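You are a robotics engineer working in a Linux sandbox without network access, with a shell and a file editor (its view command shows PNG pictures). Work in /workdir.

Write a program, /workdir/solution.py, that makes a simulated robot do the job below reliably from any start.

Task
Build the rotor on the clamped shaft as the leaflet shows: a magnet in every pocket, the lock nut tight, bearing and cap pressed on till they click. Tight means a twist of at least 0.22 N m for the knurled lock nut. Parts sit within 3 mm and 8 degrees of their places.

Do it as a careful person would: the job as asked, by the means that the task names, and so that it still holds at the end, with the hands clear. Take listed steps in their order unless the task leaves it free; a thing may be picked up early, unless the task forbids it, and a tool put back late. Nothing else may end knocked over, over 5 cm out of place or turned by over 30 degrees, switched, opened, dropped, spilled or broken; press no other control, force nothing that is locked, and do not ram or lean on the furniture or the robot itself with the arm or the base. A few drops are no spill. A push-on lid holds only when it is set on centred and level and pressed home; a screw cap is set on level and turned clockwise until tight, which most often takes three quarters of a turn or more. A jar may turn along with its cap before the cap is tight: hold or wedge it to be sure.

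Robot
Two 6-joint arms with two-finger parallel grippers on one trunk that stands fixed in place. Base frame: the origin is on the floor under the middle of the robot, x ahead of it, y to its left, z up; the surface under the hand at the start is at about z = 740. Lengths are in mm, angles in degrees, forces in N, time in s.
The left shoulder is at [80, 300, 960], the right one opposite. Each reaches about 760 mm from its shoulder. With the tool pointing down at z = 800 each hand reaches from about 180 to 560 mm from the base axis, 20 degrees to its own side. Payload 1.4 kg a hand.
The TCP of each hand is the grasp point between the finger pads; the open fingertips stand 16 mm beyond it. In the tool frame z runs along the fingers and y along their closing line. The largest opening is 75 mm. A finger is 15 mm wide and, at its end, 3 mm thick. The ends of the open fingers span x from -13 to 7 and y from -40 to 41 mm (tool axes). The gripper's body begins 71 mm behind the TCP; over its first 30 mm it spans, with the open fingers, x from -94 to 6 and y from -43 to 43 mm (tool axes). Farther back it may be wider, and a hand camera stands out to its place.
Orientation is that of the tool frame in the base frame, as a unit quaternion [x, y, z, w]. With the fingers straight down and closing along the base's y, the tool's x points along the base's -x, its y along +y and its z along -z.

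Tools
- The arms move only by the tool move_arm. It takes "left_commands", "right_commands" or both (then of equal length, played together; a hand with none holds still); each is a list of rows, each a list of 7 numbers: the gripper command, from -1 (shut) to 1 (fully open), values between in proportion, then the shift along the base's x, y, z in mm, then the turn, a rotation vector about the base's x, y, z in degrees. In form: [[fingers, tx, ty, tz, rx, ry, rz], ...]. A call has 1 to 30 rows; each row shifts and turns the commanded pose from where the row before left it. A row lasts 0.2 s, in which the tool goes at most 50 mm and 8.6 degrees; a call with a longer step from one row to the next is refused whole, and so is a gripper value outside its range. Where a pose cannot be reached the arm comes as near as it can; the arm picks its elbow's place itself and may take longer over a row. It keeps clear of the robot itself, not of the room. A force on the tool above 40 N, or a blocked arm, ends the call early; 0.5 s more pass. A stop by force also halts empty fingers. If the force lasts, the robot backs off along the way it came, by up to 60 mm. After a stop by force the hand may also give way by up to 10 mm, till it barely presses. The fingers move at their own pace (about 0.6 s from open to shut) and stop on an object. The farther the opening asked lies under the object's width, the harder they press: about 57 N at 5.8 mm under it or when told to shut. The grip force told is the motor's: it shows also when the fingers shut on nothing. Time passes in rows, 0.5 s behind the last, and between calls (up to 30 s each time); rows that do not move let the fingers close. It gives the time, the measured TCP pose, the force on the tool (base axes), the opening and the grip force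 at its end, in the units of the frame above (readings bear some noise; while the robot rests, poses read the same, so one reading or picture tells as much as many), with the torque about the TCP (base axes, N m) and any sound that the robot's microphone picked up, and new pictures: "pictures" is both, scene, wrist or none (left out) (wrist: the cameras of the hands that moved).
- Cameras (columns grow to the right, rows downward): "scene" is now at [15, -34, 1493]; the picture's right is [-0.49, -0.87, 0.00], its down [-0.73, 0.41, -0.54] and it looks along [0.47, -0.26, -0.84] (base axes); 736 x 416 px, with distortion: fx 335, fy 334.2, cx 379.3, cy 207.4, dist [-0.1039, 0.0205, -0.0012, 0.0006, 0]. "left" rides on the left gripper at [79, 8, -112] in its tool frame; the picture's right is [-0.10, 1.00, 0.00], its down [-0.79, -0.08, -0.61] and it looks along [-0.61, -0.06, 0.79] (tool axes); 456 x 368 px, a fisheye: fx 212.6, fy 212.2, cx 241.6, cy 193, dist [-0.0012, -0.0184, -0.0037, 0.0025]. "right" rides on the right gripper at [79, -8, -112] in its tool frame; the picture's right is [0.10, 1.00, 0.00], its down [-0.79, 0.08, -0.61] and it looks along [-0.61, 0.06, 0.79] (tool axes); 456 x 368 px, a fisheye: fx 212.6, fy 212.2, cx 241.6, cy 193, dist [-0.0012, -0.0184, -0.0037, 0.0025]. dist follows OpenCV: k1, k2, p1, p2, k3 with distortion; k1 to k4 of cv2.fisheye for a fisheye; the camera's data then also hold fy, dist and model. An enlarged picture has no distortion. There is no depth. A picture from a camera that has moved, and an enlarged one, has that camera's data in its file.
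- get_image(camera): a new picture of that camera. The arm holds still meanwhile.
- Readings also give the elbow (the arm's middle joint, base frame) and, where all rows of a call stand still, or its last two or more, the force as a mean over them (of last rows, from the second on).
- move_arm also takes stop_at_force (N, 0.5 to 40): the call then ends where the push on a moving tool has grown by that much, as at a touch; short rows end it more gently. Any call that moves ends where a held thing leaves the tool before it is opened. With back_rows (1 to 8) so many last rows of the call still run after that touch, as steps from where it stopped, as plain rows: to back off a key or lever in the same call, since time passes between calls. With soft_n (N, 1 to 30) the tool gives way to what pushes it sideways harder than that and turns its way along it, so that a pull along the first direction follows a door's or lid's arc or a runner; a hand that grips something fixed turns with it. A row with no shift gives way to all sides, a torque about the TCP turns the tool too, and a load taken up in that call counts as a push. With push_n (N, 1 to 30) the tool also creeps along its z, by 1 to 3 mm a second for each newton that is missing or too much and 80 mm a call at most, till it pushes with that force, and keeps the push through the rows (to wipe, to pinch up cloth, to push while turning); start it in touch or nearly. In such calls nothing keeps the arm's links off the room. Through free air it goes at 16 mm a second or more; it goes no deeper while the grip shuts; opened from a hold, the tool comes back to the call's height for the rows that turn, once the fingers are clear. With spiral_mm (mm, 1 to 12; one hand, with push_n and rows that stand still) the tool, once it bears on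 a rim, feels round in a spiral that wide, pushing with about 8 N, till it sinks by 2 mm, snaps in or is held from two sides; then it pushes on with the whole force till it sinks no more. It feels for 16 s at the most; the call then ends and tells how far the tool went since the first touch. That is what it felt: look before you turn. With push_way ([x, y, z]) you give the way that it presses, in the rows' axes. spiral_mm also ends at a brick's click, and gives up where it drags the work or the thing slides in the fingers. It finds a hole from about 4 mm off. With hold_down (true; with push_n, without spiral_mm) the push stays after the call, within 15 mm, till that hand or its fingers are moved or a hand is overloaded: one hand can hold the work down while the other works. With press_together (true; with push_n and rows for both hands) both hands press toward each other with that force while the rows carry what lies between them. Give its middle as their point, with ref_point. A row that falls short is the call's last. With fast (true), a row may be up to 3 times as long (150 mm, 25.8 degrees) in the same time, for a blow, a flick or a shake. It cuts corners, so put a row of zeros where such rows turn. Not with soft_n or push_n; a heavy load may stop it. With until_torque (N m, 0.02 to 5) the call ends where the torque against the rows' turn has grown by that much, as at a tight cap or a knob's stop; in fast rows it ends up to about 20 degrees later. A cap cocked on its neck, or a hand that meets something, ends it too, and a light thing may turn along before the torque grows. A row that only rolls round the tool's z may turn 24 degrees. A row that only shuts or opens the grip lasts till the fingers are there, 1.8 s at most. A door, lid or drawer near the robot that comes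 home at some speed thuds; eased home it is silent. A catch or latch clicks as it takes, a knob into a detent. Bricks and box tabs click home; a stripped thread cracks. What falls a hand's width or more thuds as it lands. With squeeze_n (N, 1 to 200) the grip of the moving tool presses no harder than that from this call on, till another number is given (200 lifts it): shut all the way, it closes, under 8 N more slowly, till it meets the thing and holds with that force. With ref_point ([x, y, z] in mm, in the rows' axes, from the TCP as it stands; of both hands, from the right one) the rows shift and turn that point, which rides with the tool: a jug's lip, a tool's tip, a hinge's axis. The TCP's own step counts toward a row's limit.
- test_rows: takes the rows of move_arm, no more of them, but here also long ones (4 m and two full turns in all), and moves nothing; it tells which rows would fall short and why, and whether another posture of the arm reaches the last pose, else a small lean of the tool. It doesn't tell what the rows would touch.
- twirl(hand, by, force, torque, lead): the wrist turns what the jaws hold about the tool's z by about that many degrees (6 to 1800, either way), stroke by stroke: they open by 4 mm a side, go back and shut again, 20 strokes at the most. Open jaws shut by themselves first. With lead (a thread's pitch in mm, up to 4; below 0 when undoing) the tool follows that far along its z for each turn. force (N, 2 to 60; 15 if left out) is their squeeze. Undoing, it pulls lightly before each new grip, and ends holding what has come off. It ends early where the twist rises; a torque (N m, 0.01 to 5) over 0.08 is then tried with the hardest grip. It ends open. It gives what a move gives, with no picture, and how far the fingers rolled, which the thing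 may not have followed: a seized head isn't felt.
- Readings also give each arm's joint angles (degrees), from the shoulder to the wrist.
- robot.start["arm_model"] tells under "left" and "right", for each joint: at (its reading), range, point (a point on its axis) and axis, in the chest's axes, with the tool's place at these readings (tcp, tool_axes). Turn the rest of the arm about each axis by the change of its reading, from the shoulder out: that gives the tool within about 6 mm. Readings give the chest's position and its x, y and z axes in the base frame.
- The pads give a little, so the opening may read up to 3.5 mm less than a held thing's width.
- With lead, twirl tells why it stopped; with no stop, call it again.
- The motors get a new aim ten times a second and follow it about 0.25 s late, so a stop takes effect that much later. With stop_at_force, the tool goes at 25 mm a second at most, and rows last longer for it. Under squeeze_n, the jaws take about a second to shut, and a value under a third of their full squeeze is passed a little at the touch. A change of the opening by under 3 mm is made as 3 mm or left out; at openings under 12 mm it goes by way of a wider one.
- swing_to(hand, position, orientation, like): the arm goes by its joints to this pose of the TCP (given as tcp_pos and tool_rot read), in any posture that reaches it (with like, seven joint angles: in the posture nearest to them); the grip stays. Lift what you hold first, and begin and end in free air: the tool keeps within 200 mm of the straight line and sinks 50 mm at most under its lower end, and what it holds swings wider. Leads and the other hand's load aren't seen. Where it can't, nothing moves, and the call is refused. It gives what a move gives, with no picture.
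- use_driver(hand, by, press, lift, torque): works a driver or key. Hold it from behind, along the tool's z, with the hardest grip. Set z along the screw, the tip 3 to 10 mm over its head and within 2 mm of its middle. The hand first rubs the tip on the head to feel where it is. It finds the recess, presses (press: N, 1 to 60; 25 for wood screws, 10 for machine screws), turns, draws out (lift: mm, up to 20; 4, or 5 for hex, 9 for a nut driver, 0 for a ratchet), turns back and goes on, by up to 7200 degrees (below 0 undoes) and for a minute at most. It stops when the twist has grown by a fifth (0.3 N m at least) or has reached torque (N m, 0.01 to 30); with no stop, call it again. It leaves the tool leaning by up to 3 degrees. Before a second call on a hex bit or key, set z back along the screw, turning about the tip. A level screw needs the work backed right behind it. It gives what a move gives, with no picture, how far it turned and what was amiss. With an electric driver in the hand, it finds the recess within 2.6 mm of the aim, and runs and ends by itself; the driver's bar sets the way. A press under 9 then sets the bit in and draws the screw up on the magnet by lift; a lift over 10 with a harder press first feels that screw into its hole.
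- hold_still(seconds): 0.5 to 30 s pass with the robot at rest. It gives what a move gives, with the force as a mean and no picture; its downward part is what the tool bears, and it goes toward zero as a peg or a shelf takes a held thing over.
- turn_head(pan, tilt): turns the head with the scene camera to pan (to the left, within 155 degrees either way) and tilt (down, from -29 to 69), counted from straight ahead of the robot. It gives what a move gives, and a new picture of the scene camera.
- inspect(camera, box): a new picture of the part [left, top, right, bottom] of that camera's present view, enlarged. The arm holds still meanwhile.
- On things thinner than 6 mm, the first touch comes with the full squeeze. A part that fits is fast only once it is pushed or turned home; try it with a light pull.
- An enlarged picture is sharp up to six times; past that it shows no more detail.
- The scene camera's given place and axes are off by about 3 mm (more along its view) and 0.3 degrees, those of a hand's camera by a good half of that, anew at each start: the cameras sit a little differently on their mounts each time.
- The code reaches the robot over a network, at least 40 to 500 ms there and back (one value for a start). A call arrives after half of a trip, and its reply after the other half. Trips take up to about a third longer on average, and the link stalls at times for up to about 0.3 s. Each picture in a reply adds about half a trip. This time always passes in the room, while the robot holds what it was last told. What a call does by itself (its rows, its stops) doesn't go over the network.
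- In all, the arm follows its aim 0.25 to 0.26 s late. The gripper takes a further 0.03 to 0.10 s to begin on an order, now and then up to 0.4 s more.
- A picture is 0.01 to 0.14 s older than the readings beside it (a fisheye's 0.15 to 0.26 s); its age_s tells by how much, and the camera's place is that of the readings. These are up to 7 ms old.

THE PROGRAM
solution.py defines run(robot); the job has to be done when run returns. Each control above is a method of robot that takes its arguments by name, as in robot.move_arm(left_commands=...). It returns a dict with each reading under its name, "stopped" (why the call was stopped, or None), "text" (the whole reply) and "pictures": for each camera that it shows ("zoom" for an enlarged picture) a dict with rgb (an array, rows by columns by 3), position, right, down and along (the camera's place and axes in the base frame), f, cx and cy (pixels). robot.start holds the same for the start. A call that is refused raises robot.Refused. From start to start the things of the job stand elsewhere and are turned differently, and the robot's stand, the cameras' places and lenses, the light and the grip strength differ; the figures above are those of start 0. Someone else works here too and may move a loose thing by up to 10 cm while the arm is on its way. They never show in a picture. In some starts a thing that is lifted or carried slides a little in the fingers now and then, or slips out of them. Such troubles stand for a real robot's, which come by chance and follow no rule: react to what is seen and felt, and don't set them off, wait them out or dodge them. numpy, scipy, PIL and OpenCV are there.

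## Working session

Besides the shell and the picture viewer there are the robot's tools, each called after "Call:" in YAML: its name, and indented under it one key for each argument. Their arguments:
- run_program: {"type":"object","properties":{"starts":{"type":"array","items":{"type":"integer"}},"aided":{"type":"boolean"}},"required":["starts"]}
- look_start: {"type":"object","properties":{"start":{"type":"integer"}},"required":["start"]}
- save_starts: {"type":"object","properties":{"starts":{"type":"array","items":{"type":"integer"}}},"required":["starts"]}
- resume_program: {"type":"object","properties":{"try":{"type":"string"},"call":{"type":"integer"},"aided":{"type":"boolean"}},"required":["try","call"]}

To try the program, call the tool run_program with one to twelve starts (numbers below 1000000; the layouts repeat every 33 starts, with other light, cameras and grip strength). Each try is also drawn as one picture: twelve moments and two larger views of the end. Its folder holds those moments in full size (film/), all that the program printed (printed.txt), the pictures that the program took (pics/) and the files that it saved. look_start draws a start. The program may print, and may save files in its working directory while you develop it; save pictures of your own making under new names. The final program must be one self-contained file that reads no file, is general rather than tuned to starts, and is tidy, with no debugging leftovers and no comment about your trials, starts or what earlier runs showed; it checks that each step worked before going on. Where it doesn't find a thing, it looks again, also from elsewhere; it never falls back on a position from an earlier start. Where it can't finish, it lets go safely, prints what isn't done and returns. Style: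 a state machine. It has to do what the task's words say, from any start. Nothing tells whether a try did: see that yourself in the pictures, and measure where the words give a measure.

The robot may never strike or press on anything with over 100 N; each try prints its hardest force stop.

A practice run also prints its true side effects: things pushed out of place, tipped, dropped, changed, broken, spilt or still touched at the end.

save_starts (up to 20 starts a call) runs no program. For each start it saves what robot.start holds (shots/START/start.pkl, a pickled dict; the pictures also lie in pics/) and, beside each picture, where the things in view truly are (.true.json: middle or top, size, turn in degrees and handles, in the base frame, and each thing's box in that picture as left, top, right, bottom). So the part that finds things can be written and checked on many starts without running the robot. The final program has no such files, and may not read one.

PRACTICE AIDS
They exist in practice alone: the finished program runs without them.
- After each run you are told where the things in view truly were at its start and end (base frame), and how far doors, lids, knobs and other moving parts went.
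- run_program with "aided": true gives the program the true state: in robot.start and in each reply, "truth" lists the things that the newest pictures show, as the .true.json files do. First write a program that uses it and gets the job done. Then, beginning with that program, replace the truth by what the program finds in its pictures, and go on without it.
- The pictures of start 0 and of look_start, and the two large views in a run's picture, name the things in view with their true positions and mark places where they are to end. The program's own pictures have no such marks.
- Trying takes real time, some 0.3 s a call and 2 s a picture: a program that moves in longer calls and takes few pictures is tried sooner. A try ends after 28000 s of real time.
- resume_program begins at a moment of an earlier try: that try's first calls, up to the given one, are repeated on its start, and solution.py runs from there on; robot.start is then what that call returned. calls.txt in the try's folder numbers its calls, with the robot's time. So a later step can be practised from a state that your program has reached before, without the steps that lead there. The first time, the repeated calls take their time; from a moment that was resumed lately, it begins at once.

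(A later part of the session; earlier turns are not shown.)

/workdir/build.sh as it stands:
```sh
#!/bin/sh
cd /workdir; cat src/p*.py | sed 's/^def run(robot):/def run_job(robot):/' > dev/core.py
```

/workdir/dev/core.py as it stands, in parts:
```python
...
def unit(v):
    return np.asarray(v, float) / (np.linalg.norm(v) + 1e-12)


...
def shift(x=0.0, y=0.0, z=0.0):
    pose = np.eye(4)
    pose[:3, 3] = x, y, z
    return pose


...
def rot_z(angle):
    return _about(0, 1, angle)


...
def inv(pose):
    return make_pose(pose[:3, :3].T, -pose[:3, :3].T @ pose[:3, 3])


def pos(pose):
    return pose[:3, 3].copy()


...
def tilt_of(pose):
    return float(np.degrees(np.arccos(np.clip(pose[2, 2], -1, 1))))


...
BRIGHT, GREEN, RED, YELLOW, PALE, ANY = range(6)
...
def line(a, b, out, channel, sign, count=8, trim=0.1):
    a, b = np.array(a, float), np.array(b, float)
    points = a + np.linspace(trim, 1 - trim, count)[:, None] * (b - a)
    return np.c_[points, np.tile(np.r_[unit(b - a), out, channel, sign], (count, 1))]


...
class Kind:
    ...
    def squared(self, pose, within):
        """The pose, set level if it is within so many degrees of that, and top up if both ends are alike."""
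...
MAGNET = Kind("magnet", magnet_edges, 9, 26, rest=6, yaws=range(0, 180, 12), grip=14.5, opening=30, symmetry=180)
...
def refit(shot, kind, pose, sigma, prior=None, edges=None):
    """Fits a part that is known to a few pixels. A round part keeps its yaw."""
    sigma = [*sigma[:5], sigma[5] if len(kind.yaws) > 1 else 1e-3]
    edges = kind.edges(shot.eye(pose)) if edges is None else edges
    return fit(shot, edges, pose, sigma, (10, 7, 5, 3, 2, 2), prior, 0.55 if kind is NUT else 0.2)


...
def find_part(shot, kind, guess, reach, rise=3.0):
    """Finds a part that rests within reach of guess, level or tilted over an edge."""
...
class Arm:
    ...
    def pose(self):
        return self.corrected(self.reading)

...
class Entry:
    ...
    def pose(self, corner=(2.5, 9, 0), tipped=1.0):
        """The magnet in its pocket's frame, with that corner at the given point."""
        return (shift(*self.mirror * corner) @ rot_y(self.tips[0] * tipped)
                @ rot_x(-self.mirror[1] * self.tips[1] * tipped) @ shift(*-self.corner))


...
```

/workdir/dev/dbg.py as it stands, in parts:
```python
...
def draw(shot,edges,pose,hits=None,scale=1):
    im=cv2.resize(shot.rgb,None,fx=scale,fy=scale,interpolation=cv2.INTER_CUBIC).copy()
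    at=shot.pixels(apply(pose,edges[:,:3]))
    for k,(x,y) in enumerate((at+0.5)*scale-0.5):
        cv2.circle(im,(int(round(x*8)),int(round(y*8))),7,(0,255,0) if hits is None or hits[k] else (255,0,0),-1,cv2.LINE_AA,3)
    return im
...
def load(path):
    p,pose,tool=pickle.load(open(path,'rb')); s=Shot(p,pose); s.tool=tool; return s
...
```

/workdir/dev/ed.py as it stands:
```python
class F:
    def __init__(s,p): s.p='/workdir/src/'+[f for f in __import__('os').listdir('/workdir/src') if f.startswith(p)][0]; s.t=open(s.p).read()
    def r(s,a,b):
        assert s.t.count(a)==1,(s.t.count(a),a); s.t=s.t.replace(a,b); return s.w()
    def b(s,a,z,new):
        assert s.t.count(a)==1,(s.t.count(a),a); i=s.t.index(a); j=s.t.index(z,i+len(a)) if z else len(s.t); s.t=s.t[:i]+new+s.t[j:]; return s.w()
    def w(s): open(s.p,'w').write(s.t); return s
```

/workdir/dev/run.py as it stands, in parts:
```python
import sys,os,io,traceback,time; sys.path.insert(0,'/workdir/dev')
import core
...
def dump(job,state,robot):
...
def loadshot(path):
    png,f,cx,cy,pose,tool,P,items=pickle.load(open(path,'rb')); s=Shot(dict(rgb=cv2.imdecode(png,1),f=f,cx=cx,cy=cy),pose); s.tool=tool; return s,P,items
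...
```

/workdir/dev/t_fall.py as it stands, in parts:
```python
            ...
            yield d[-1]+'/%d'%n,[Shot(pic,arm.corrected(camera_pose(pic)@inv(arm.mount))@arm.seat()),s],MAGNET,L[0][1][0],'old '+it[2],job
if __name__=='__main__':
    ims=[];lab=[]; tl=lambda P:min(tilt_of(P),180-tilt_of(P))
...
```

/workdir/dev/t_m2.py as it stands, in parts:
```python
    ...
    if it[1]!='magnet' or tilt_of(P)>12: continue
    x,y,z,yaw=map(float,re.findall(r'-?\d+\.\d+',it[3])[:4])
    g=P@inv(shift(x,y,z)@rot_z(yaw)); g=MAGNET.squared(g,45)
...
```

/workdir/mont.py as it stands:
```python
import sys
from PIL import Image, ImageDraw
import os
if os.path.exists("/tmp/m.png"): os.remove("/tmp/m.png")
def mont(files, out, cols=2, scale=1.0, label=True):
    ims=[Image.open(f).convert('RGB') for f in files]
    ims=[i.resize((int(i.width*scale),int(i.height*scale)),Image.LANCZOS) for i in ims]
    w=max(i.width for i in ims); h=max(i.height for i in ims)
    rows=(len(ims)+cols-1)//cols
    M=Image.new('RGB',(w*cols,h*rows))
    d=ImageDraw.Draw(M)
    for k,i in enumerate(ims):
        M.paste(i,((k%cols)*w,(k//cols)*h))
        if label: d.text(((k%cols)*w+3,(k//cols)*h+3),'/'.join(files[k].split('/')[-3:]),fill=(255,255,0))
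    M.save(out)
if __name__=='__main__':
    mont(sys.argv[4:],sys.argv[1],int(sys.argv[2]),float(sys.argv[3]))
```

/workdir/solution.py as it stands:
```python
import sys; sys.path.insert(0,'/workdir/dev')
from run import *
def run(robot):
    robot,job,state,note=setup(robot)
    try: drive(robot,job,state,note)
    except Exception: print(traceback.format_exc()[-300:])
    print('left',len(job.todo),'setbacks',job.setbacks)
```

View /tmp/m.png

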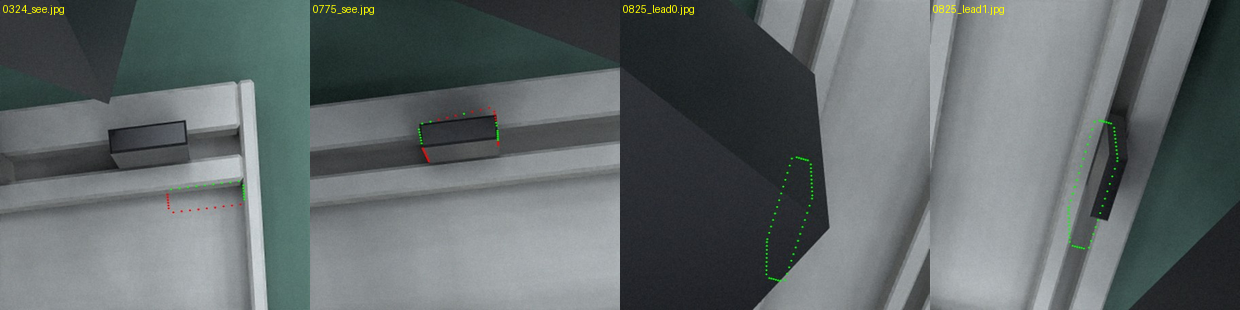

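```bash
cd /workdir; grep -n "def magnet_outline" -A4 src/p3_parts.py; grep -n "^def line" -A16 src/p2_vision.py;  grep -n "^def rectangle" -A9 src/p2_vision.py; grep -n "def probe" -A30 src/p2_vision.py; grep -n "def votes" -A24 src/p2_vision.py
```

```text
76:def magnet_outline(eye, channel, grazing=0.0):
77-    """The silhouette of a magnet, whose ends are chamfered."""
78-    edges = box_outline([2.5, 9, 13], eye, channel, 2.0, grazing)
79-    out, sight = np.sign(edges[:, 6:9]), eye - edges[:, :3]
80-    steep = np.abs(sight[:, 2:]) > np.abs((sight * out)[:, :2].sum(1, keepdims=True))
11:def line(a, b, out, channel, sign, count=8, trim=0.1):
12-    a, b = np.array(a, float), np.array(b, float)
13-    points = a + np.linspace(trim, 1 - trim, count)[:, None] * (b - a)
14-    return np.c_[points, np.tile(np.r_[unit(b - a), out, channel, sign], (count, 1))]
15-
16-
17-def ring(radius, z, channel, sign, count=36, arc=(0.0, 360.0)):
18-    angle = np.radians(arc[0] + (np.arange(count) + 0.5) / count * (arc[1] - arc[0]))
19-    c, s, o = np.cos(angle), np.sin(angle), np.zeros(count)
20-    return np.c_[radius * c, radius * s, o + z, -s, c, o, c, s, o, o + channel, o + sign]
21-
22-
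23-def rectangle(half_x, half_y, z, channel, sign, spacing=3.0):
24-    sides = []
25-    for k, (a, b) in enumerate([(half_x, half_y), (half_y, half_x)] * 2):
26-        edge = line([a, -b, z], [a, b, z], [1, 0, 0], channel, sign, max(2, round(2 * b / spacing)), min(0.3, 1 / b))
27-        sides.append(placed(rot_z(90 * k), edge))
23:def rectangle(half_x, half_y, z, channel, sign, spacing=3.0):
24-    sides = []
25-    for k, (a, b) in enumerate([(half_x, half_y), (half_y, half_x)] * 2):
26-        edge = line([a, -b, z], [a, b, z], [1, 0, 0], channel, sign, max(2, round(2 * b / spacing)), min(0.3, 1 / b))
27-        sides.append(placed(rot_z(90 * k), edge))
28-    return np.vstack(sides)
29-
30-
31-def flanks(radius, low, high, eye, channel=ANY, sign=0, count=8):
32-    """The two lines that bound an upright cylinder as seen from eye."""
139:    def probe(self, edges, reach, floor=0.02):
140-        """The picture's edge nearest to each model point along its normal: pixels, normals, weights."""
141-        at, normal = self.project(edges)
142-        offsets = np.arange(-reach - 1, reach + 1.01, 0.5)
143-        across = np.c_[-normal[:, 1], normal[:, 0]]
144-        profile = 0
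145-        for aside in (-1.2, 0.0, 1.2):
146-            xy = (at[:, None] + offsets[None, :, None] * normal[:, None] + aside * across[:, None]).astype(np.float32)
147-            profile = profile + cv2.remap(self.levels, xy[..., 0], xy[..., 1], cv2.INTER_LINEAR,
148-                                          borderMode=cv2.BORDER_REPLICATE) / 3
149-        slopes = (profile[:, 4:] - profile[:, :-4]) / (2 * profile.mean(1, keepdims=True)) @ CHANNEL_MIX
150-        offsets = offsets[2:-2]
151-        rows, channel, sign = np.arange(len(at)), edges[:, 9].astype(int), edges[:, 10:]
152-        slope = slopes[rows, :, np.minimum(channel, PALE)]
153-        slope = np.where(sign == 0, np.abs(slope), slope * sign)
154-        slope = np.where((channel == PALE)[:, None], slopes[..., :2].max(2), slope)
155-        slope = np.where((channel == ANY)[:, None], np.linalg.norm(slopes[..., :2], axis=2), slope)
156-        middle = slope[:, 1:-1]
157-        peaks = (middle >= slope[:, :-2]) & (middle > slope[:, 2:]) & (middle > floor)
158-        merit = peaks * middle * np.exp(-0.5 * (offsets[1:-1] / (0.7 * reach)) ** 2)
159-        best = merit.argmax(1) + 1
160-        a, b, c = slope[rows, best - 1], slope[rows, best], slope[rows, best + 1]
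161-        offset = offsets[best] + 0.5 * np.clip(0.5 * (a - c) / np.minimum(a - 2 * b + c, -1e-9), -1, 1)
162-        weight = peaks.any(1) * self.inside(at) * np.minimum(b / (3 * floor), 1)
163-        return at + offset[:, None] * normal, normal, weight
164-
165-
166-class Match:
167-    """A fitted pose, the share of the model's points that lie on edges, and which these are."""
168-
169-    def __init__(self, pose, share, hits=None):
120:    def votes(self, edges, reach, blur):
121-        """How well the edges match at each shift within reach (pixels): scores, x shifts, y shifts."""
122-        dx, dy = self.slopes(blur)
123-        stride = max(1, int(blur / 1.2))
124-        offsets = [np.arange(-int(r / stride), int(r / stride) + 1) * stride for r in np.broadcast_to(reach, 2)]
125-        score = np.zeros((len(offsets[1]), len(offsets[0])), np.float32)
126-        at, normals = self.project(edges)
127-        for (x, y), (nx, ny), (channel, sign) in zip(np.round(at).astype(int), normals.tolist(),
128-                                                     edges[:, 9:].astype(int).tolist()):
129-            i0, i1 = np.searchsorted(offsets[0], [-x, self.width - x])
130-            j0, j1 = np.searchsorted(offsets[1], [-y, self.height - y])
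131-            if i1 > i0 and j1 > j0:
132-                part = (BRIGHT if channel == ANY else channel,
133-                        slice(y + offsets[1][j0], y + offsets[1][j1 - 1] + 1, stride),
134-                        slice(x + offsets[0][i0], x + offsets[0][i1 - 1] + 1, stride))
135-                match = dx[part] * nx + dy[part] * ny
136-                score[j0:j1, i0:i1] += match * sign if sign else np.abs(match) - 0.2
137-        return score / len(edges), offsets[0], offsets[1]
138-
139-    def probe(self, edges, reach, floor=0.02):
140-        """The picture's edge nearest to each model point along its normal: pixels, normals, weights."""
141-        at, normal = self.project(edges)
142-        offsets = np.arange(-reach - 1, reach + 1.01, 0.5)
143-        across = np.c_[-normal[:, 1], normal[:, 0]]
144-        profile = 0
```

```bash
cd /workdir; sed -n 76,84p src/p3_parts.py | tail -4; cat > dev/t_m3.py <<'E'
import sys,glob,re; sys.path.insert(0,'/workdir/dev')
from run import *
import core
from core import *
from multiprocessing import Pool
old=magnet_edges
def new(eye):
    e=old(eye); n=np.linalg.norm(eye); way=np.sign(eye[0])
    if abs(eye[0])<=0.15*n: return e
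    upright=np.abs(e[:,5])>0.5
    if abs(eye[0])<0.4*n:
        e=e[~upright|(e[:,2]>14)]
    e=e.copy(); e[(np.abs(e[:,5])>0.5)&(e[:,2]<20),10]=0
    return np.vstack([e,line([2.15*way,-9,25.65],[2.15*way,9,25.65],[way,0,0],BRIGHT,0,9,0.08)])
def one(f):
    s,P,it=loadshot(f)
    if it[1]!='magnet' or tilt_of(P)>12: return
    x,y,z,yaw=map(float,re.findall(r'-?\d+\.\d+',it[3])[:4])
    g=P@inv(shift(x,y,z)@rot_z(yaw)); g=MAGNET.squared(g,45)
    eye=s.eye(g); far=np.linalg.norm(eye)>205
    if abs(eye[0])<=0.15*np.linalg.norm(eye): return
    reach,rise=(18,3.0) if far else (5,1.5)
    out=[]
    for m in(old,new):
        MAGNET.edges=m; a=find_part(s,MAGNET,g,reach,rise)
        neg=[find_part(s,MAGNET,a.pose@shift(dx,dy),4,rise).share for dx,dy in((0,21),(0,-21),(12,10),(-12,-10))] if far else [0]
        out+=[(a.share,a.pose,max(neg))]
    return f,far,abs(eye[0])/np.linalg.norm(eye),out
if __name__=='__main__':
    fs=sorted(glob.glob('/workdir/runs/06[6-9]_start*/sh/*_see.pk'))
    R=[r for r in Pool(4).map(one,fs,8) if r]
    pickle.dump(R,open('/tmp/R.pk','wb'))
    for lo,hi in((.15,.3),(.3,.4),(.4,1)):
        S=[r for r in R if lo<r[2]<=hi]
        for k in(0,1):
            print(lo,len(S),'share pct',np.percentile([r[3][k][0] for r in S],[1,5,20,50]).round(2),'neg',np.percentile([r[3][k][2] for r in S if r[1]] or [0],[50,90,100]).round(2))
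    ims=[]
    for f,far,st,out in R:
        d=np.linalg.norm((pos(out[0][1])-pos(out[1][1]))[:2])
        if d>2.0:
            s=loadshot(f)[0]; print(f[14:-7].replace('_start','/').replace('/sh/',' '),'%.2f %.2f %.2f d%.1f'%(st,out[0][0],out[1][0],d),end=' | ')
            for (sh,Q,_),m in zip(out,(old,new)): ims.append(cv2.resize(draw(s,m(s.eye(Q)),Q,None)[58:398,58:398,::-1],(150,150),interpolation=cv2.INTER_AREA))
    ims=ims[:48]; ims+=[ims[0]*0]*(-len(ims)%8)
    cv2.imwrite('/tmp/m.png',np.vstack([np.hstack(ims[i:i+8]) for i in range(0,len(ims),8)]))
E
nproc; timeout 570 python dev/t_m3.py
```

```text
    edges[:, :3] -= 0.7 * np.abs(out[:, 2:]) * out * np.where(steep, UP, 1 - UP)
    return edges


2
0.15 42 share pct [0.23 0.34 0.54 0.73] neg [0.44 0.5  0.77]
0.15 42 share pct [0.18 0.34 0.57 0.81] neg [0.39 0.48 0.57]
0.3 110 share pct [0.74 0.79 0.85 0.92] neg [0.31 0.4  0.48]
0.3 110 share pct [0.67 0.71 0.83 0.9 ] neg [0.33 0.43 0.58]
0.4 622 share pct [0.67 0.82 0.92 1.  ] neg [0.24 0.36 0.44]
0.4 622 share pct [0.62 0.77 0.81 0.83] neg [0.31 0.4  0.48]
066/45 0349 0.56 0.46 0.31 d8.3 | 067/74 0320 0.44 0.97 0.79 d3.2 | 068/76 0585 0.17 0.21 0.14 d2.1 | 068/78 0314 0.49 0.67 0.67 d2.5 | 068/84 0476 0.31 0.88 0.75 d2.0 | 068/84 0512 0.34 0.82 0.64 d2.1 | 068/85 0250 0.44 0.97 0.76 d2.7 | 069/101 0344 0.49 0.82 0.76 d2.1 | 069/142 0324 0.16 0.50 0.95 d18.3 | 069/142 1223 0.16 0.70 0.88 d17.5 | 069/76 1124 0.48 0.59 0.48 d6.5 | 
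```

```bash
cd /workdir; cat > dev/t_m4.py <<'E'
import sys; sys.path.insert(0,'/workdir/dev')
from t_m3 import *
R=pickle.load(open('/tmp/R.pk','rb')); ims=[]
for f,far,st,out in R:
    if st<=.3 and min(out[0][0],out[1][0])<0.66:
        s=loadshot(f)[0]; print(f[14:-7].replace('_start','/').replace('/sh/',' '),'%.2f %.2f %.2f'%(st,out[0][0],out[1][0]),end=' | ')
        Q=out[1][1]; e=new(s.eye(Q)); m=refit(s,MAGNET,Q,[.3]*6,edges=e); ims.append(cv2.resize(draw(s,e,Q,m.hits)[58:398,58:398,::-1],(200,200),interpolation=cv2.INTER_AREA))
ims+=[ims[0]*0]*(-len(ims)%6)
cv2.imwrite('/tmp/m.png',np.vstack([np.hstack(ims[i:i+6]) for i in range(0,len(ims),6)]))
E
python dev/t_m4.py
```

```text
067/76 0286 0.16 0.54 0.90 | 067/76 0291 0.16 0.41 0.50 | 067/76 0595 0.20 0.59 0.50 | 067/76 0600 0.26 0.26 0.24 | 067/76 1325 0.21 0.52 0.47 | 068/109 0327 0.21 0.56 0.57 | 068/109 0332 0.27 0.38 0.33 | 068/109 0572 0.16 0.56 0.81 | 068/109 0577 0.18 0.33 0.55 | 068/76 0585 0.17 0.21 0.14 | 068/84 0272 0.28 0.74 0.62 | 069/142 0324 0.16 0.50 0.95 | 069/142 0775 0.16 0.56 0.81 | 069/142 1228 0.16 0.57 0.57 | 069/175 0211 0.29 0.79 0.64 | 069/175 0247 0.29 0.79 0.64 | 069/175 0641 0.17 0.38 0.40 | 069/76 0865 0.17 0.59 0.93 | 
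```

View /tmp/m.png

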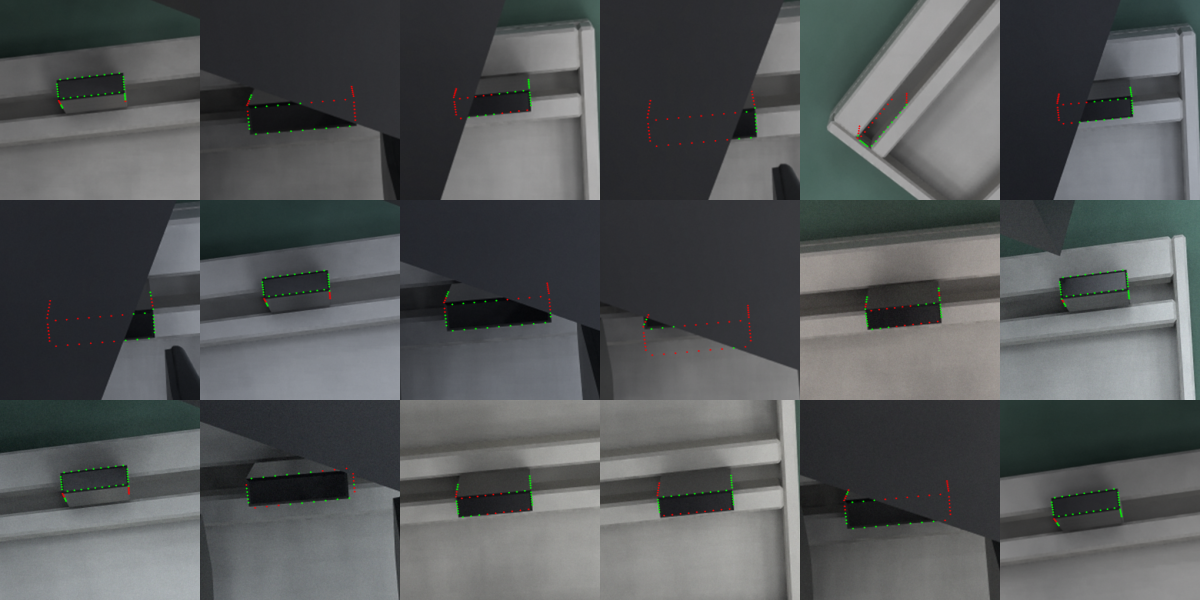

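```bash
cd /workdir/dev; cat > /tmp/e5.py <<'E'
import sys; sys.path.insert(0,'/workdir/dev')
from ed import F
f=F('p3')
f.r("""    if abs(eye[0]) > 0.15 * np.linalg.norm(eye) or abs(eye[1]) < 0.15 * np.linalg.norm(eye):
        return edges[edges[:, 2] >= 8]
    way = np.sign(eye[1])
""","""    faceways, endways, _ = np.abs(unit(eye))
    if 0.15 < faceways < 0.25:
        way = np.sign(eye[0])
        return np.vstack([edges[edges[:, 2] > 14],
                          line([2.4 * way, -9, 25.4], [2.4 * way, 9, 25.4], [way, 0, 0], BRIGHT, 0, 9)])
    if faceways > 0.15 or endways < 0.15:
        return edges[edges[:, 2] >= 8]
    way = np.sign(eye[1])
""")
E
python /tmp/e5.py; cd ..; ./build.sh; cat > dev/t_m5.py <<'E'
import sys; sys.path.insert(0,'/workdir/dev')
from t_m3 import *
R=pickle.load(open('/tmp/R.pk','rb'))
for f,far,st,out in R:
    if st<=.25:
        s,P,it=loadshot(f); x,y,z,yaw=map(float,re.findall(r'-?\d+\.\d+',it[3])[:4])
        g=P@inv(shift(x,y,z)@rot_z(yaw)); g=MAGNET.squared(g,45)
        m=find_part(s,MAGNET,g,*((18,3.0) if far else (5,1.5)))
        print('%s %.2f/%.2f/%.2f d%.1f'%(f[-11:-7],out[0][0],out[1][0],m.share,np.linalg.norm(pos(m.pose)-pos(out[1][1]))),end=' | ')
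E
python dev/t_m5.py;  w(){ awk -v a=$2 -v b=$3 '$1>=a && $1<=b' runs/069_start$1/notes.txt | cut -c1-130; echo; }; echo; awk '$1>=286' runs/069_start76/notes.txt | grep -E "SETBACK|plan magnet.*None|^[3-9][0-9][0-9] grip 0|lead1 magnet 0.[6-9]" | cut -c1-140 | sed 's/stopped in row.*hand): //' | head -44; w 175 636 650 | grep -v ==
```

```text
0286 0.54/0.90/0.83 d0.6 | 0291 0.41/0.50/0.48 d1.0 | 0595 0.59/0.50/0.64 d1.3 | 1325 0.52/0.47/0.50 d0.3 | 0327 0.56/0.57/0.60 d2.6 | 0572 0.56/0.81/0.74 d0.5 | 0577 0.33/0.55/0.50 d0.5 | 0585 0.21/0.14/0.14 d1.8 | 0324 0.50/0.95/0.86 d0.6 | 0377 0.77/0.93/0.86 d0.6 | 0775 0.56/0.81/0.74 d0.7 | 1223 0.70/0.88/0.69 d6.7 | 1228 0.57/0.57/0.60 d1.0 | 0341 0.77/0.93/0.77 d0.4 | 0605 0.74/0.95/0.88 d0.2 | 0636 0.77/0.93/0.86 d0.4 | 0641 0.38/0.40/0.29 d1.9 | 0865 0.59/0.93/0.86 d0.6 | 0870 0.69/0.79/0.76 d0.2 | 
296 SETBACK the left arm was stopped: the held thing left the tool; the commanded pose is now the measured one
318 lead1 magnet 0.83 [277.0 364.1 749.3 y57.4 t33.6,46.2]
318 plan magnet 9.76 left [-14.7 -0.0 12.1 y0.0 t53.8,-0.0] [277.0 364.1 750.2 y57.4 t33.7,46.4] None True
331 SETBACK the left arm was stopped: the held thing left the tool; the commanded pose is now the measured one
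357 lead1 magnet 0.81 [276.5 358.7 748.9 y10.5 t33.7,46.4]
357 plan magnet 12.90 left [-14.2 0.0 19.4 y180.0 t56.4,0.0] [276.5 358.7 749.0 y10.5 t33.7,46.4] None True
369 grip 0.00 [5.2 0.1 4.3 y0.0 t0.0,0.0] [1.6 0.3 5.2]
369 SETBACK the grip on the magnet missed
395 lead1 magnet 0.94 [268.4 363.5 749.5 y36.3 t33.3,46.6]
395 plan magnet 15.85 left [-14.7 0.0 18.1 y-0.0 t53.8,0.0] [268.4 363.5 749.7 y36.3 t33.3,46.6] None True
407 grip 0.00 [5.7 2.1 0.7 y0.0 t0.0,0.0] [-0.6 -0.3  3. ]
407 SETBACK the grip on the magnet missed
432 lead1 magnet 0.91 [270.3 365.6 749.7 y-28.6 t33.4,46.6]
432 plan magnet 18.82 left [-14.2 0.0 19.4 y-180.0 t56.4,-0.0] [270.3 365.6 749.7 y-28.6 t33.4,46.6] None True
444 grip 0.00 [3.2 2.1 0.2 y0.0 t0.0,0.0] [-0.5 -1.   0.4]
444 SETBACK the grip on the magnet missed
470 lead1 magnet 0.86 [270.2 365.6 749.1 y22.7 t33.4,46.5]
470 plan magnet 23.05 left [-14.7 -0.0 18.1 y0.0 t53.8,-0.0] [270.2 365.6 749.3 y22.7 t33.4,46.5] None True
482 grip 0.00 [6.4 1.0 1.1 y0.0 t0.0,0.0] [-1.5 -1.   8.3]
482 SETBACK the grip on the magnet missed
508 lead1 magnet 0.96 [269.1 370.9 749.6 y23.3 t32.3,47.3]
508 plan magnet 24.73 left [-14.2 -0.0 19.4 y180.0 t56.4,0.0] [269.1 370.9 749.8 y23.3 t32.3,47.3] None True
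520 grip 0.00 [0.4 0.3 0.8 y0.0 t0.0,0.0] [-0.4  0.2  2.8]
520 SETBACK the grip on the magnet missed
545 lead1 magnet 0.92 [269.6 370.3 750.2 y0.6 t32.4,47.3]
545 plan magnet 27.23 left [-13.8 -0.0 11.9 y0.0 t40.5,-0.0] [269.6 370.3 750.2 y0.6 t32.4,47.3] None True
568 plan magnet 5.30 left [-13.1 0.0 -1.5 y-0.0 t36.8,0.0] [337.6 96.4 742.5 y0.9 t57.3,-0.3] None True
898 SETBACK no magnet is to be seen and reached
924 grip 0.00 [11.0 4.6 0.3 y0.0 t0.0,0.0] [-0.3 -0.6 -0.3]
924 SETBACK the grip on the magnet missed
974 lead1 magnet 0.81 [155.6 447.3 745.9 y28.2 t0.1,-0.1]
974 SETBACK no magnet is to be seen and reached
1023 lead1 magnet 0.87 [155.4 447.7 746.3 y28.3 t0.1,-0.3]
1023 SETBACK no magnet is to be seen and reached
1096 plan magnet 20.67 left [-0.0 -8.4 24.4 y-90.0 t0.0,46.9] [161.6 435.6 764.4 y27.5 t-26.5,50.8] None True
1132 SETBACK the grip on the magnet missed
1158 plan magnet 5.30 left [-0.0 7.6 -1.5 y-90.0 t0.0,-36.8] [346.2 96.8 751.4 y89.7 t57.3,-0.3] None True
1170 SETBACK something is in the way of the left hand
1189 plan magnet 7.28 right [-0.2 8.5 13.0 y-175.0 t5.0,-57.1] [345.1 95.4 749.6 y89.7 t57.3,-0.3] None True
1213 plan magnet 5.30 right [-0.0 -7.6 -1.5 y90.0 t0.0,36.8] [346.1 87.5 749.0 y-0.1 t0.1,57.3] None True
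1341 SETBACK the nut is not where it was
636 see magnet 0.77 [-7.0 -1.0 1.5 y-0.3 t0.0,-0.1]
641 see magnet 0.38 [-1.3 0.1 -0.1 y0.1 t-0.0,0.1]
644 grip 16.80 [-4.4 -1.0 -0.3 y0.0 t0.0,0.0] [-0.7 -0.6  0.6]
646 SETBACK the left arm fell short
```

```bash
cd /workdir; grep -E "^(36[2-9]|51[4-9]|520) " runs/069_start76/log.txt | cut -c1-150; grep -E "^(5[4-6][0-9]|36[0-9]|51[0-9]) (see|grip|down)" runs/069_start76/notes.txt; grep -n "class Rescue" -A200 src/p6_bench.py | cut -d- -f2-; cd runs/069_start76/sh; python /workdir/mont.py /tmp/m.png 4 0.66 0357_lead0.jpg 0360_see.jpg 0511_see.jpg 0545_lead1.jpg
```

```text
362 t750 move_ l n25 g-0.28 [10.3, -12.9, -135.5, 4.4, 23.9, 125.1]  p[285.9, 375.3, 806.6] F[0.4, -0.3, 1.2] T[-0.02, 0.02, 0.0] w27.2 
363 t751 move_ l n2 g-0.28 [0.0, 0.0, 0.0, 0.0, 0.0, 0.0]  p[285.7, 375.0, 806.7] F[0.2, -0.5, -0.7] T[-0.01, -0.01, 0.01] w27.2 
364 t752 move_ l n2 g-0.28 [-0.7, 0.7, -15.0, 0.1, -0.0, 0.2]  p[284.7, 375.2, 791.4] F[0.0, 0.3, 1.2] T[-0.01, 0.02, 0.02] w27.2 
365 t753 move_ l n3 g-0.28 [0.1, 0.6, -10.0, 0.2, 0.0, 0.1]  p[285.8, 375.7, 782.2] F[-0.5, -0.6, 0.4] T[-0.03, 0.0, 0.01] w27.2 
366 t754 move_ l n3 g-0.28 [-0.7, 0.2, -7.7, -0.1, 0.3, -0.2]  p[282.9, 375.3, 773.3] F[0.2, -0.6, 0.3] T[-0.01, -0.01, 0.0] w27.2 
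367 t755 move_ l n2 g-0.28 [1.6, 0.5, -3.2, 0.2, -0.6, -0.0]  p[286.8, 377.6, 771.1] F[-1.4, 0.3, 0.1] T[-0.02, 0.02, 0.0] w27.2 
368 t756 move_ l n4 g-0.28 [-1.5, -1.3, -9.7, -0.2, 0.2, -0.0]  p[287.8, 377.9, 769.3] F[0.5, -0.1, 8.1] T[0.02, -0.12, -0.03] w27.2 
369 t758 move_ l n1 g-1.00 [0.0, 0.0, 0.0, 0.0, 0.0, 0.0]  p[290.2, 375.9, 769.6] F[1.6, 0.3, 5.2] T[0.02, 0.0, 0.0] w0.0 
514 t994 move_ l n2 g-0.28 [0.0, 0.0, 0.0, 0.0, 0.0, 0.0]  p[278.7, 390.8, 804.9] F[0.4, -0.8, 0.0] T[-0.04, 0.04, 0.01] w27.2 
515 t994 move_ l n2 g-0.28 [-1.2, -0.9, -13.7, 0.2, 0.3, 0.2]  p[276.7, 389.7, 790.9] F[-0.7, -0.2, -0.2] T[-0.04, 0.03, -0.03] w27.2 
516 t996 move_ l n3 g-0.28 [0.4, 0.0, -9.8, 0.1, -0.3, -0.1]  p[278.7, 390.5, 781.4] F[0.2, 0.2, 0.4] T[-0.01, 0.05, -0.01] w27.2 
517 t997 move_ l n3 g-0.28 [-1.2, -0.6, -7.2, -0.1, -0.0, -0.0]  p[275.7, 389.2, 774.6] F[0.1, -0.1, 0.3] T[-0.05, -0.02, 0.01] w27.2 
518 t998 move_ l n2 g-0.28 [1.2, 0.4, -4.4, -0.0, -0.2, -0.0]  p[276.7, 389.7, 768.8] F[-0.1, -0.8, -0.5] T[0.01, 0.03, 0.01] w27.2 
519 t999 move_ l n3 g-0.28 [0.5, 0.1, -8.1, -0.0, 0.0, -0.1]  p[277.1, 389.9, 767.1] F[-2.3, 1.5, 6.7] T[0.04, -0.13, 0.0] w26.8 
520 t1000 move_ l n1 g-1.00 [0.0, 0.0, 0.0, 0.0, 0.0, 0.0]  p[277.7, 390.0, 765.8] F[-0.4, 0.2, 2.8] T[-0.01, 0.03, 0.04] w0.0 
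360 see magnet 0.95 [0.5 -1.3 -1.0 y0.0 t-0.0,0.0]
369 grip 0.00 [5.2 0.1 4.3 y0.0 t0.0,0.0] [1.6 0.3 5.2]
511 see magnet 1.00 [1.4 -0.9 -0.2 y0.0 t0.0,0.0]
548 see magnet 1.00 [2.0 -0.9 -0.5 y0.0 t-0.0,-0.0]
557 grip 16.80 [4.5 1.1 -0.5 y0.0 t0.0,0.0] [-1.4  0.7  2.1]
564 down [337.6 96.4 743.0 y0.9 t57.3,-0.3] 740.48
332:class Rescue:
    """Plans for a fallen part. It is gripped across a level line, turned about that line and set down again.

    Where no such turn brings it upright, it is first laid down where one does.
    """

    def __init__(self, bench, arms, thing):
        self.bench, self.arms, self.thing, self.kind = bench, arms, thing, thing.kind
        self.cylinders = bench.cylinders(bench.stack, thing, 1.0)
        self.spots = [spot for some in (arms, arms[:1], arms[1:]) for spot in bench.free_spots(some, 3)]
        self.onward = {}

    def grips(self, pose):
        """Rows of (cost, grip); those of a row differ only in depth, the deepest first."""
        kind, lowest = self.kind, self.kind.corners(pose)[:, 2].min()
        if kind is MAGNET:
            lines = [(pose[:3, k], along * pose[:3, 2]) for k in (0, 1) for along in (0, 6, -6)] + [(pose[:3, 2], 0)]
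        elif abs(pose[2, 2]) > 0.9:
            lines = [(rot_z(way)[:3, 0], 0) for way in range(0, 180, 30)]
        else:
            lines = [(unit(np.cross(pose[:3, 2], UP)), 0)]
        for (axis, aside), way, lean in itertools.product(lines, (1, -1), (-35, -25, -10, 5, 20, 35, 45, 50)):
            point = kind.middle(pose) + aside
            if abs(axis[2]) < 0.6:
                frame = make_pose(level_frame(way * axis, UP), point)
                tool = tool_pose([0, 0, 0], 0, lean) @ shift(-np.clip(lean / 4, -5, 6.5), 0, -16.5)
                cost = 15 * abs(axis[2]) + ((lean - 10) / 30) ** 2 + np.linalg.norm(aside) / 6
                deepest = min(8.0, point[2] - lowest)
                yield [(cost + max(0.0, 2.5 - depth) * 2 + (deepest - depth) / 3,
                        inv(pose) @ frame @ raised(tool, -depth)) for depth in np.arange(deepest, 0.4, -1.5)]

    def picks(self, pose, righting=False):
        """The grips that an arm can take, as (cost, arm, grip)."""
        picks, floor = [], self.kind.corners(pose)[:, 2].min() + 4
        for row in filter(None, self.grips(pose)):
            if righting and not any(stands for stands, _ in self.rests(row[0][1])):
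                continue
            for arm, opening in ((arm, self.kind.width(row[0][1]) + RESCUE_PLAY) for arm in self.arms):
                if arm.margin(pose @ row[0][1]) > 2:
                    picks.append(min(((cost + self.bench.distrust(pose @ grip) + 2 * self.bench.awkwardness(
                        arm, [pose @ grip, raised(pose @ grip, HOVER)], opening, self.cylinders, 0.5, floor), arm, grip)
                                      for cost, grip in row), key=lambda pick: pick[0]))
        return [pick for pick in picks if np.isfinite(pick[0])]

    def rests(self, grip):
        """How the part can be set down with a grip: whether it then stands, and its turn.

        A round part may be let go aslant, as it drops onto its face.
        """
        kind, across, rests = self.kind, grip[:3, 1], []
        axes = np.eye(3) if kind is MAGNET else [UP] + [unit(np.cross(UP, across))] * (kind is CAP)
        for up in [*axes, *np.negative(axes)]:
            if abs(up @ across) < 0.3 and not (kind is CAP and up[2] < -0.9):
                turn, stands = make_pose(level_frame(across, up).T, np.zeros(3)), abs(up[2]) > 0.9
                lean = np.degrees(np.arctan2(-up @ grip[:3, 0], -up @ grip[:3, 2]))
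                slant = np.clip(lean - np.clip(lean, -20, 30), -25, 25) * (stands and kind is not MAGNET)
                if -43 < lean - slant < 56:
                    rests.append((stands, rot_y(slant) @ turn))
        return rests

    def rest_for(self, arm, grip):
        """The best pose on the bench for the part that is held with this grip, as (cost, pose)."""
        kind, options = self.kind, [(np.inf, None)]
        for (stands, turn), spot, yaw in itertools.product(self.rests(grip), self.spots, range(0, 360, 20)):
            pose = kind.grounded(spot @ rot_z(yaw) @ turn @ shift(z=-kind.height / 2))
            cost = self.bench.awkwardness(arm, [pose @ grip, raised(pose @ grip, HOVER)], kind.opening, self.cylinders)
            if np.isfinite(cost) and not stands:
                key = (*pos(spot), *np.round(pose[:3, 2] * (1 if kind is CAP else np.sign(pose[0, 2])), 1),
                       round(abs(pose[2, 0])) * (kind is MAGNET))
                if key not in self.onward:
                    self.onward[key] = min([pick[0] for pick in self.picks(pose, True)], default=np.inf)
                cost += RELAY_COST + self.onward[key]
            options.append((cost, pose))
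        return min(options, key=lambda option: option[0])

    def move(self):
        best = Move(np.inf, None, None, self.thing, None, True)
        picks = [(cost + 2 * RELAY_COST * (not any(stands for stands, _ in self.rests(grip))), cost, arm, grip)
                 for cost, arm, grip in self.picks(self.thing.pose)]
        for least, cost, arm, grip in sorted(picks, key=lambda pick: pick[0])[:16]:
            if least < best.cost:
                cost += self.rest_for(arm, grip)[0]
                best = min(best, Move(cost, arm, grip, self.thing, None, True), key=lambda move: move.cost)
        return best


def leaflet_order():
    """The places, in the order in which the leaflet fills them."""
    places, stack = [], FLANGE
    for kind in (DISC, CORE, CORE, DISC, NUT, BEARING, CAP):
        places.append(Place(kind, stack))
        stack = {NUT: THREAD, BEARING: SEAT}.get(kind, stack + kind.height)
        if kind is CORE:
            places += [Place(MAGNET, stack, pocket) for pocket in range(6)]
    return places
```

View /tmp/m.png

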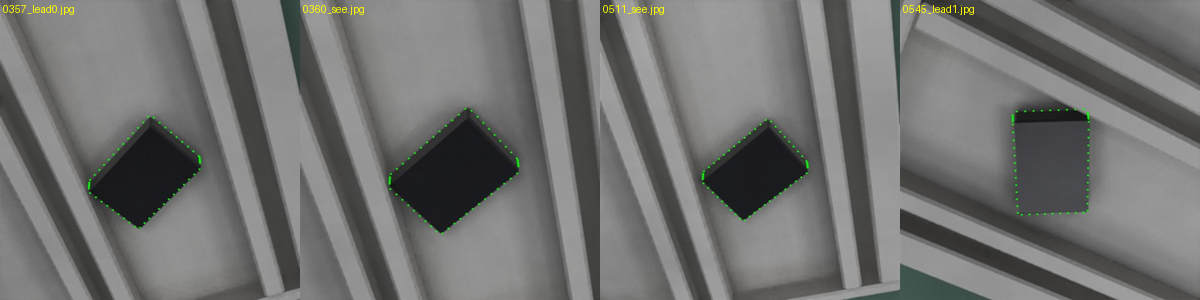

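```bash
cd /workdir; ls src dev final; wc -l src/*; cat final.sh; ls runs | tail -12
```

```text
dev:
__pycache__
core.py
core_old.py
dbg.py
ed.py
fix1.py
geo.py
h.py
kin.py
lay
lint.py
mag.py
mk_lay.py
run.py
s14_a.pkl
s14_b.pkl
s14_c.pkl
s14_d.pkl
scatter.py
sol_drop.py
sol_full.py
sol_many.py
sol_res.py
sum.sh
t_10.py
t_10b.py
t_bundle.py
t_ch.py
t_d2.py
t_dim.py
t_dim2.py
t_fall.py
t_fill.py
t_fill2.py
t_fr.py
t_held.py
t_k.py
t_load.py
t_m2.py
t_m3.py
t_m4.py
t_m5.py
t_m76.py
t_ov.py
t_ov2.py
t_parts.py
t_pk.py
t_pl2.py
t_plan.py
t_plate.py
t_pr.py
t_res.py
t_scan.py
t_see.py
t_tr.py
tr.sh
vis.py

final:
__pycache__
ok_063.py
solution.py

src:
p1_geometry.py
p2_vision.py
p3_parts.py
p4_head.py
p5_arm.py
p6_bench.py
p7_job.py
   159 src/p1_geometry.py
   220 src/p2_vision.py
   351 src/p3_parts.py
   101 src/p4_head.py
   265 src/p5_arm.py
   428 src/p6_bench.py
   816 src/p7_job.py
  2340 total
#!/bin/sh
# builds final/solution.py from src without the notes
cd /workdir; mkdir -p final
cat src/p*.py | python3 -c "
import sys,re
t=sys.stdin.read()
t=t[:t.index('def note(*items')].rstrip()+'\n'
t='\n'.join(l for l in t.split('\n') if not re.match(r'\s*(for shot in shots: )?note\(',l))
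open('final/solution.py','w').write(t)
"
python3 -m py_compile final/solution.py && wc -l final/solution.py && awk 'length>120{print FILENAME": "FNR" long"}' final/solution.py
068_start79
068_start83
068_start84
068_start85
069_start100
069_start101
069_start102
069_start113
069_start142
069_start175
069_start76
069_start99
```

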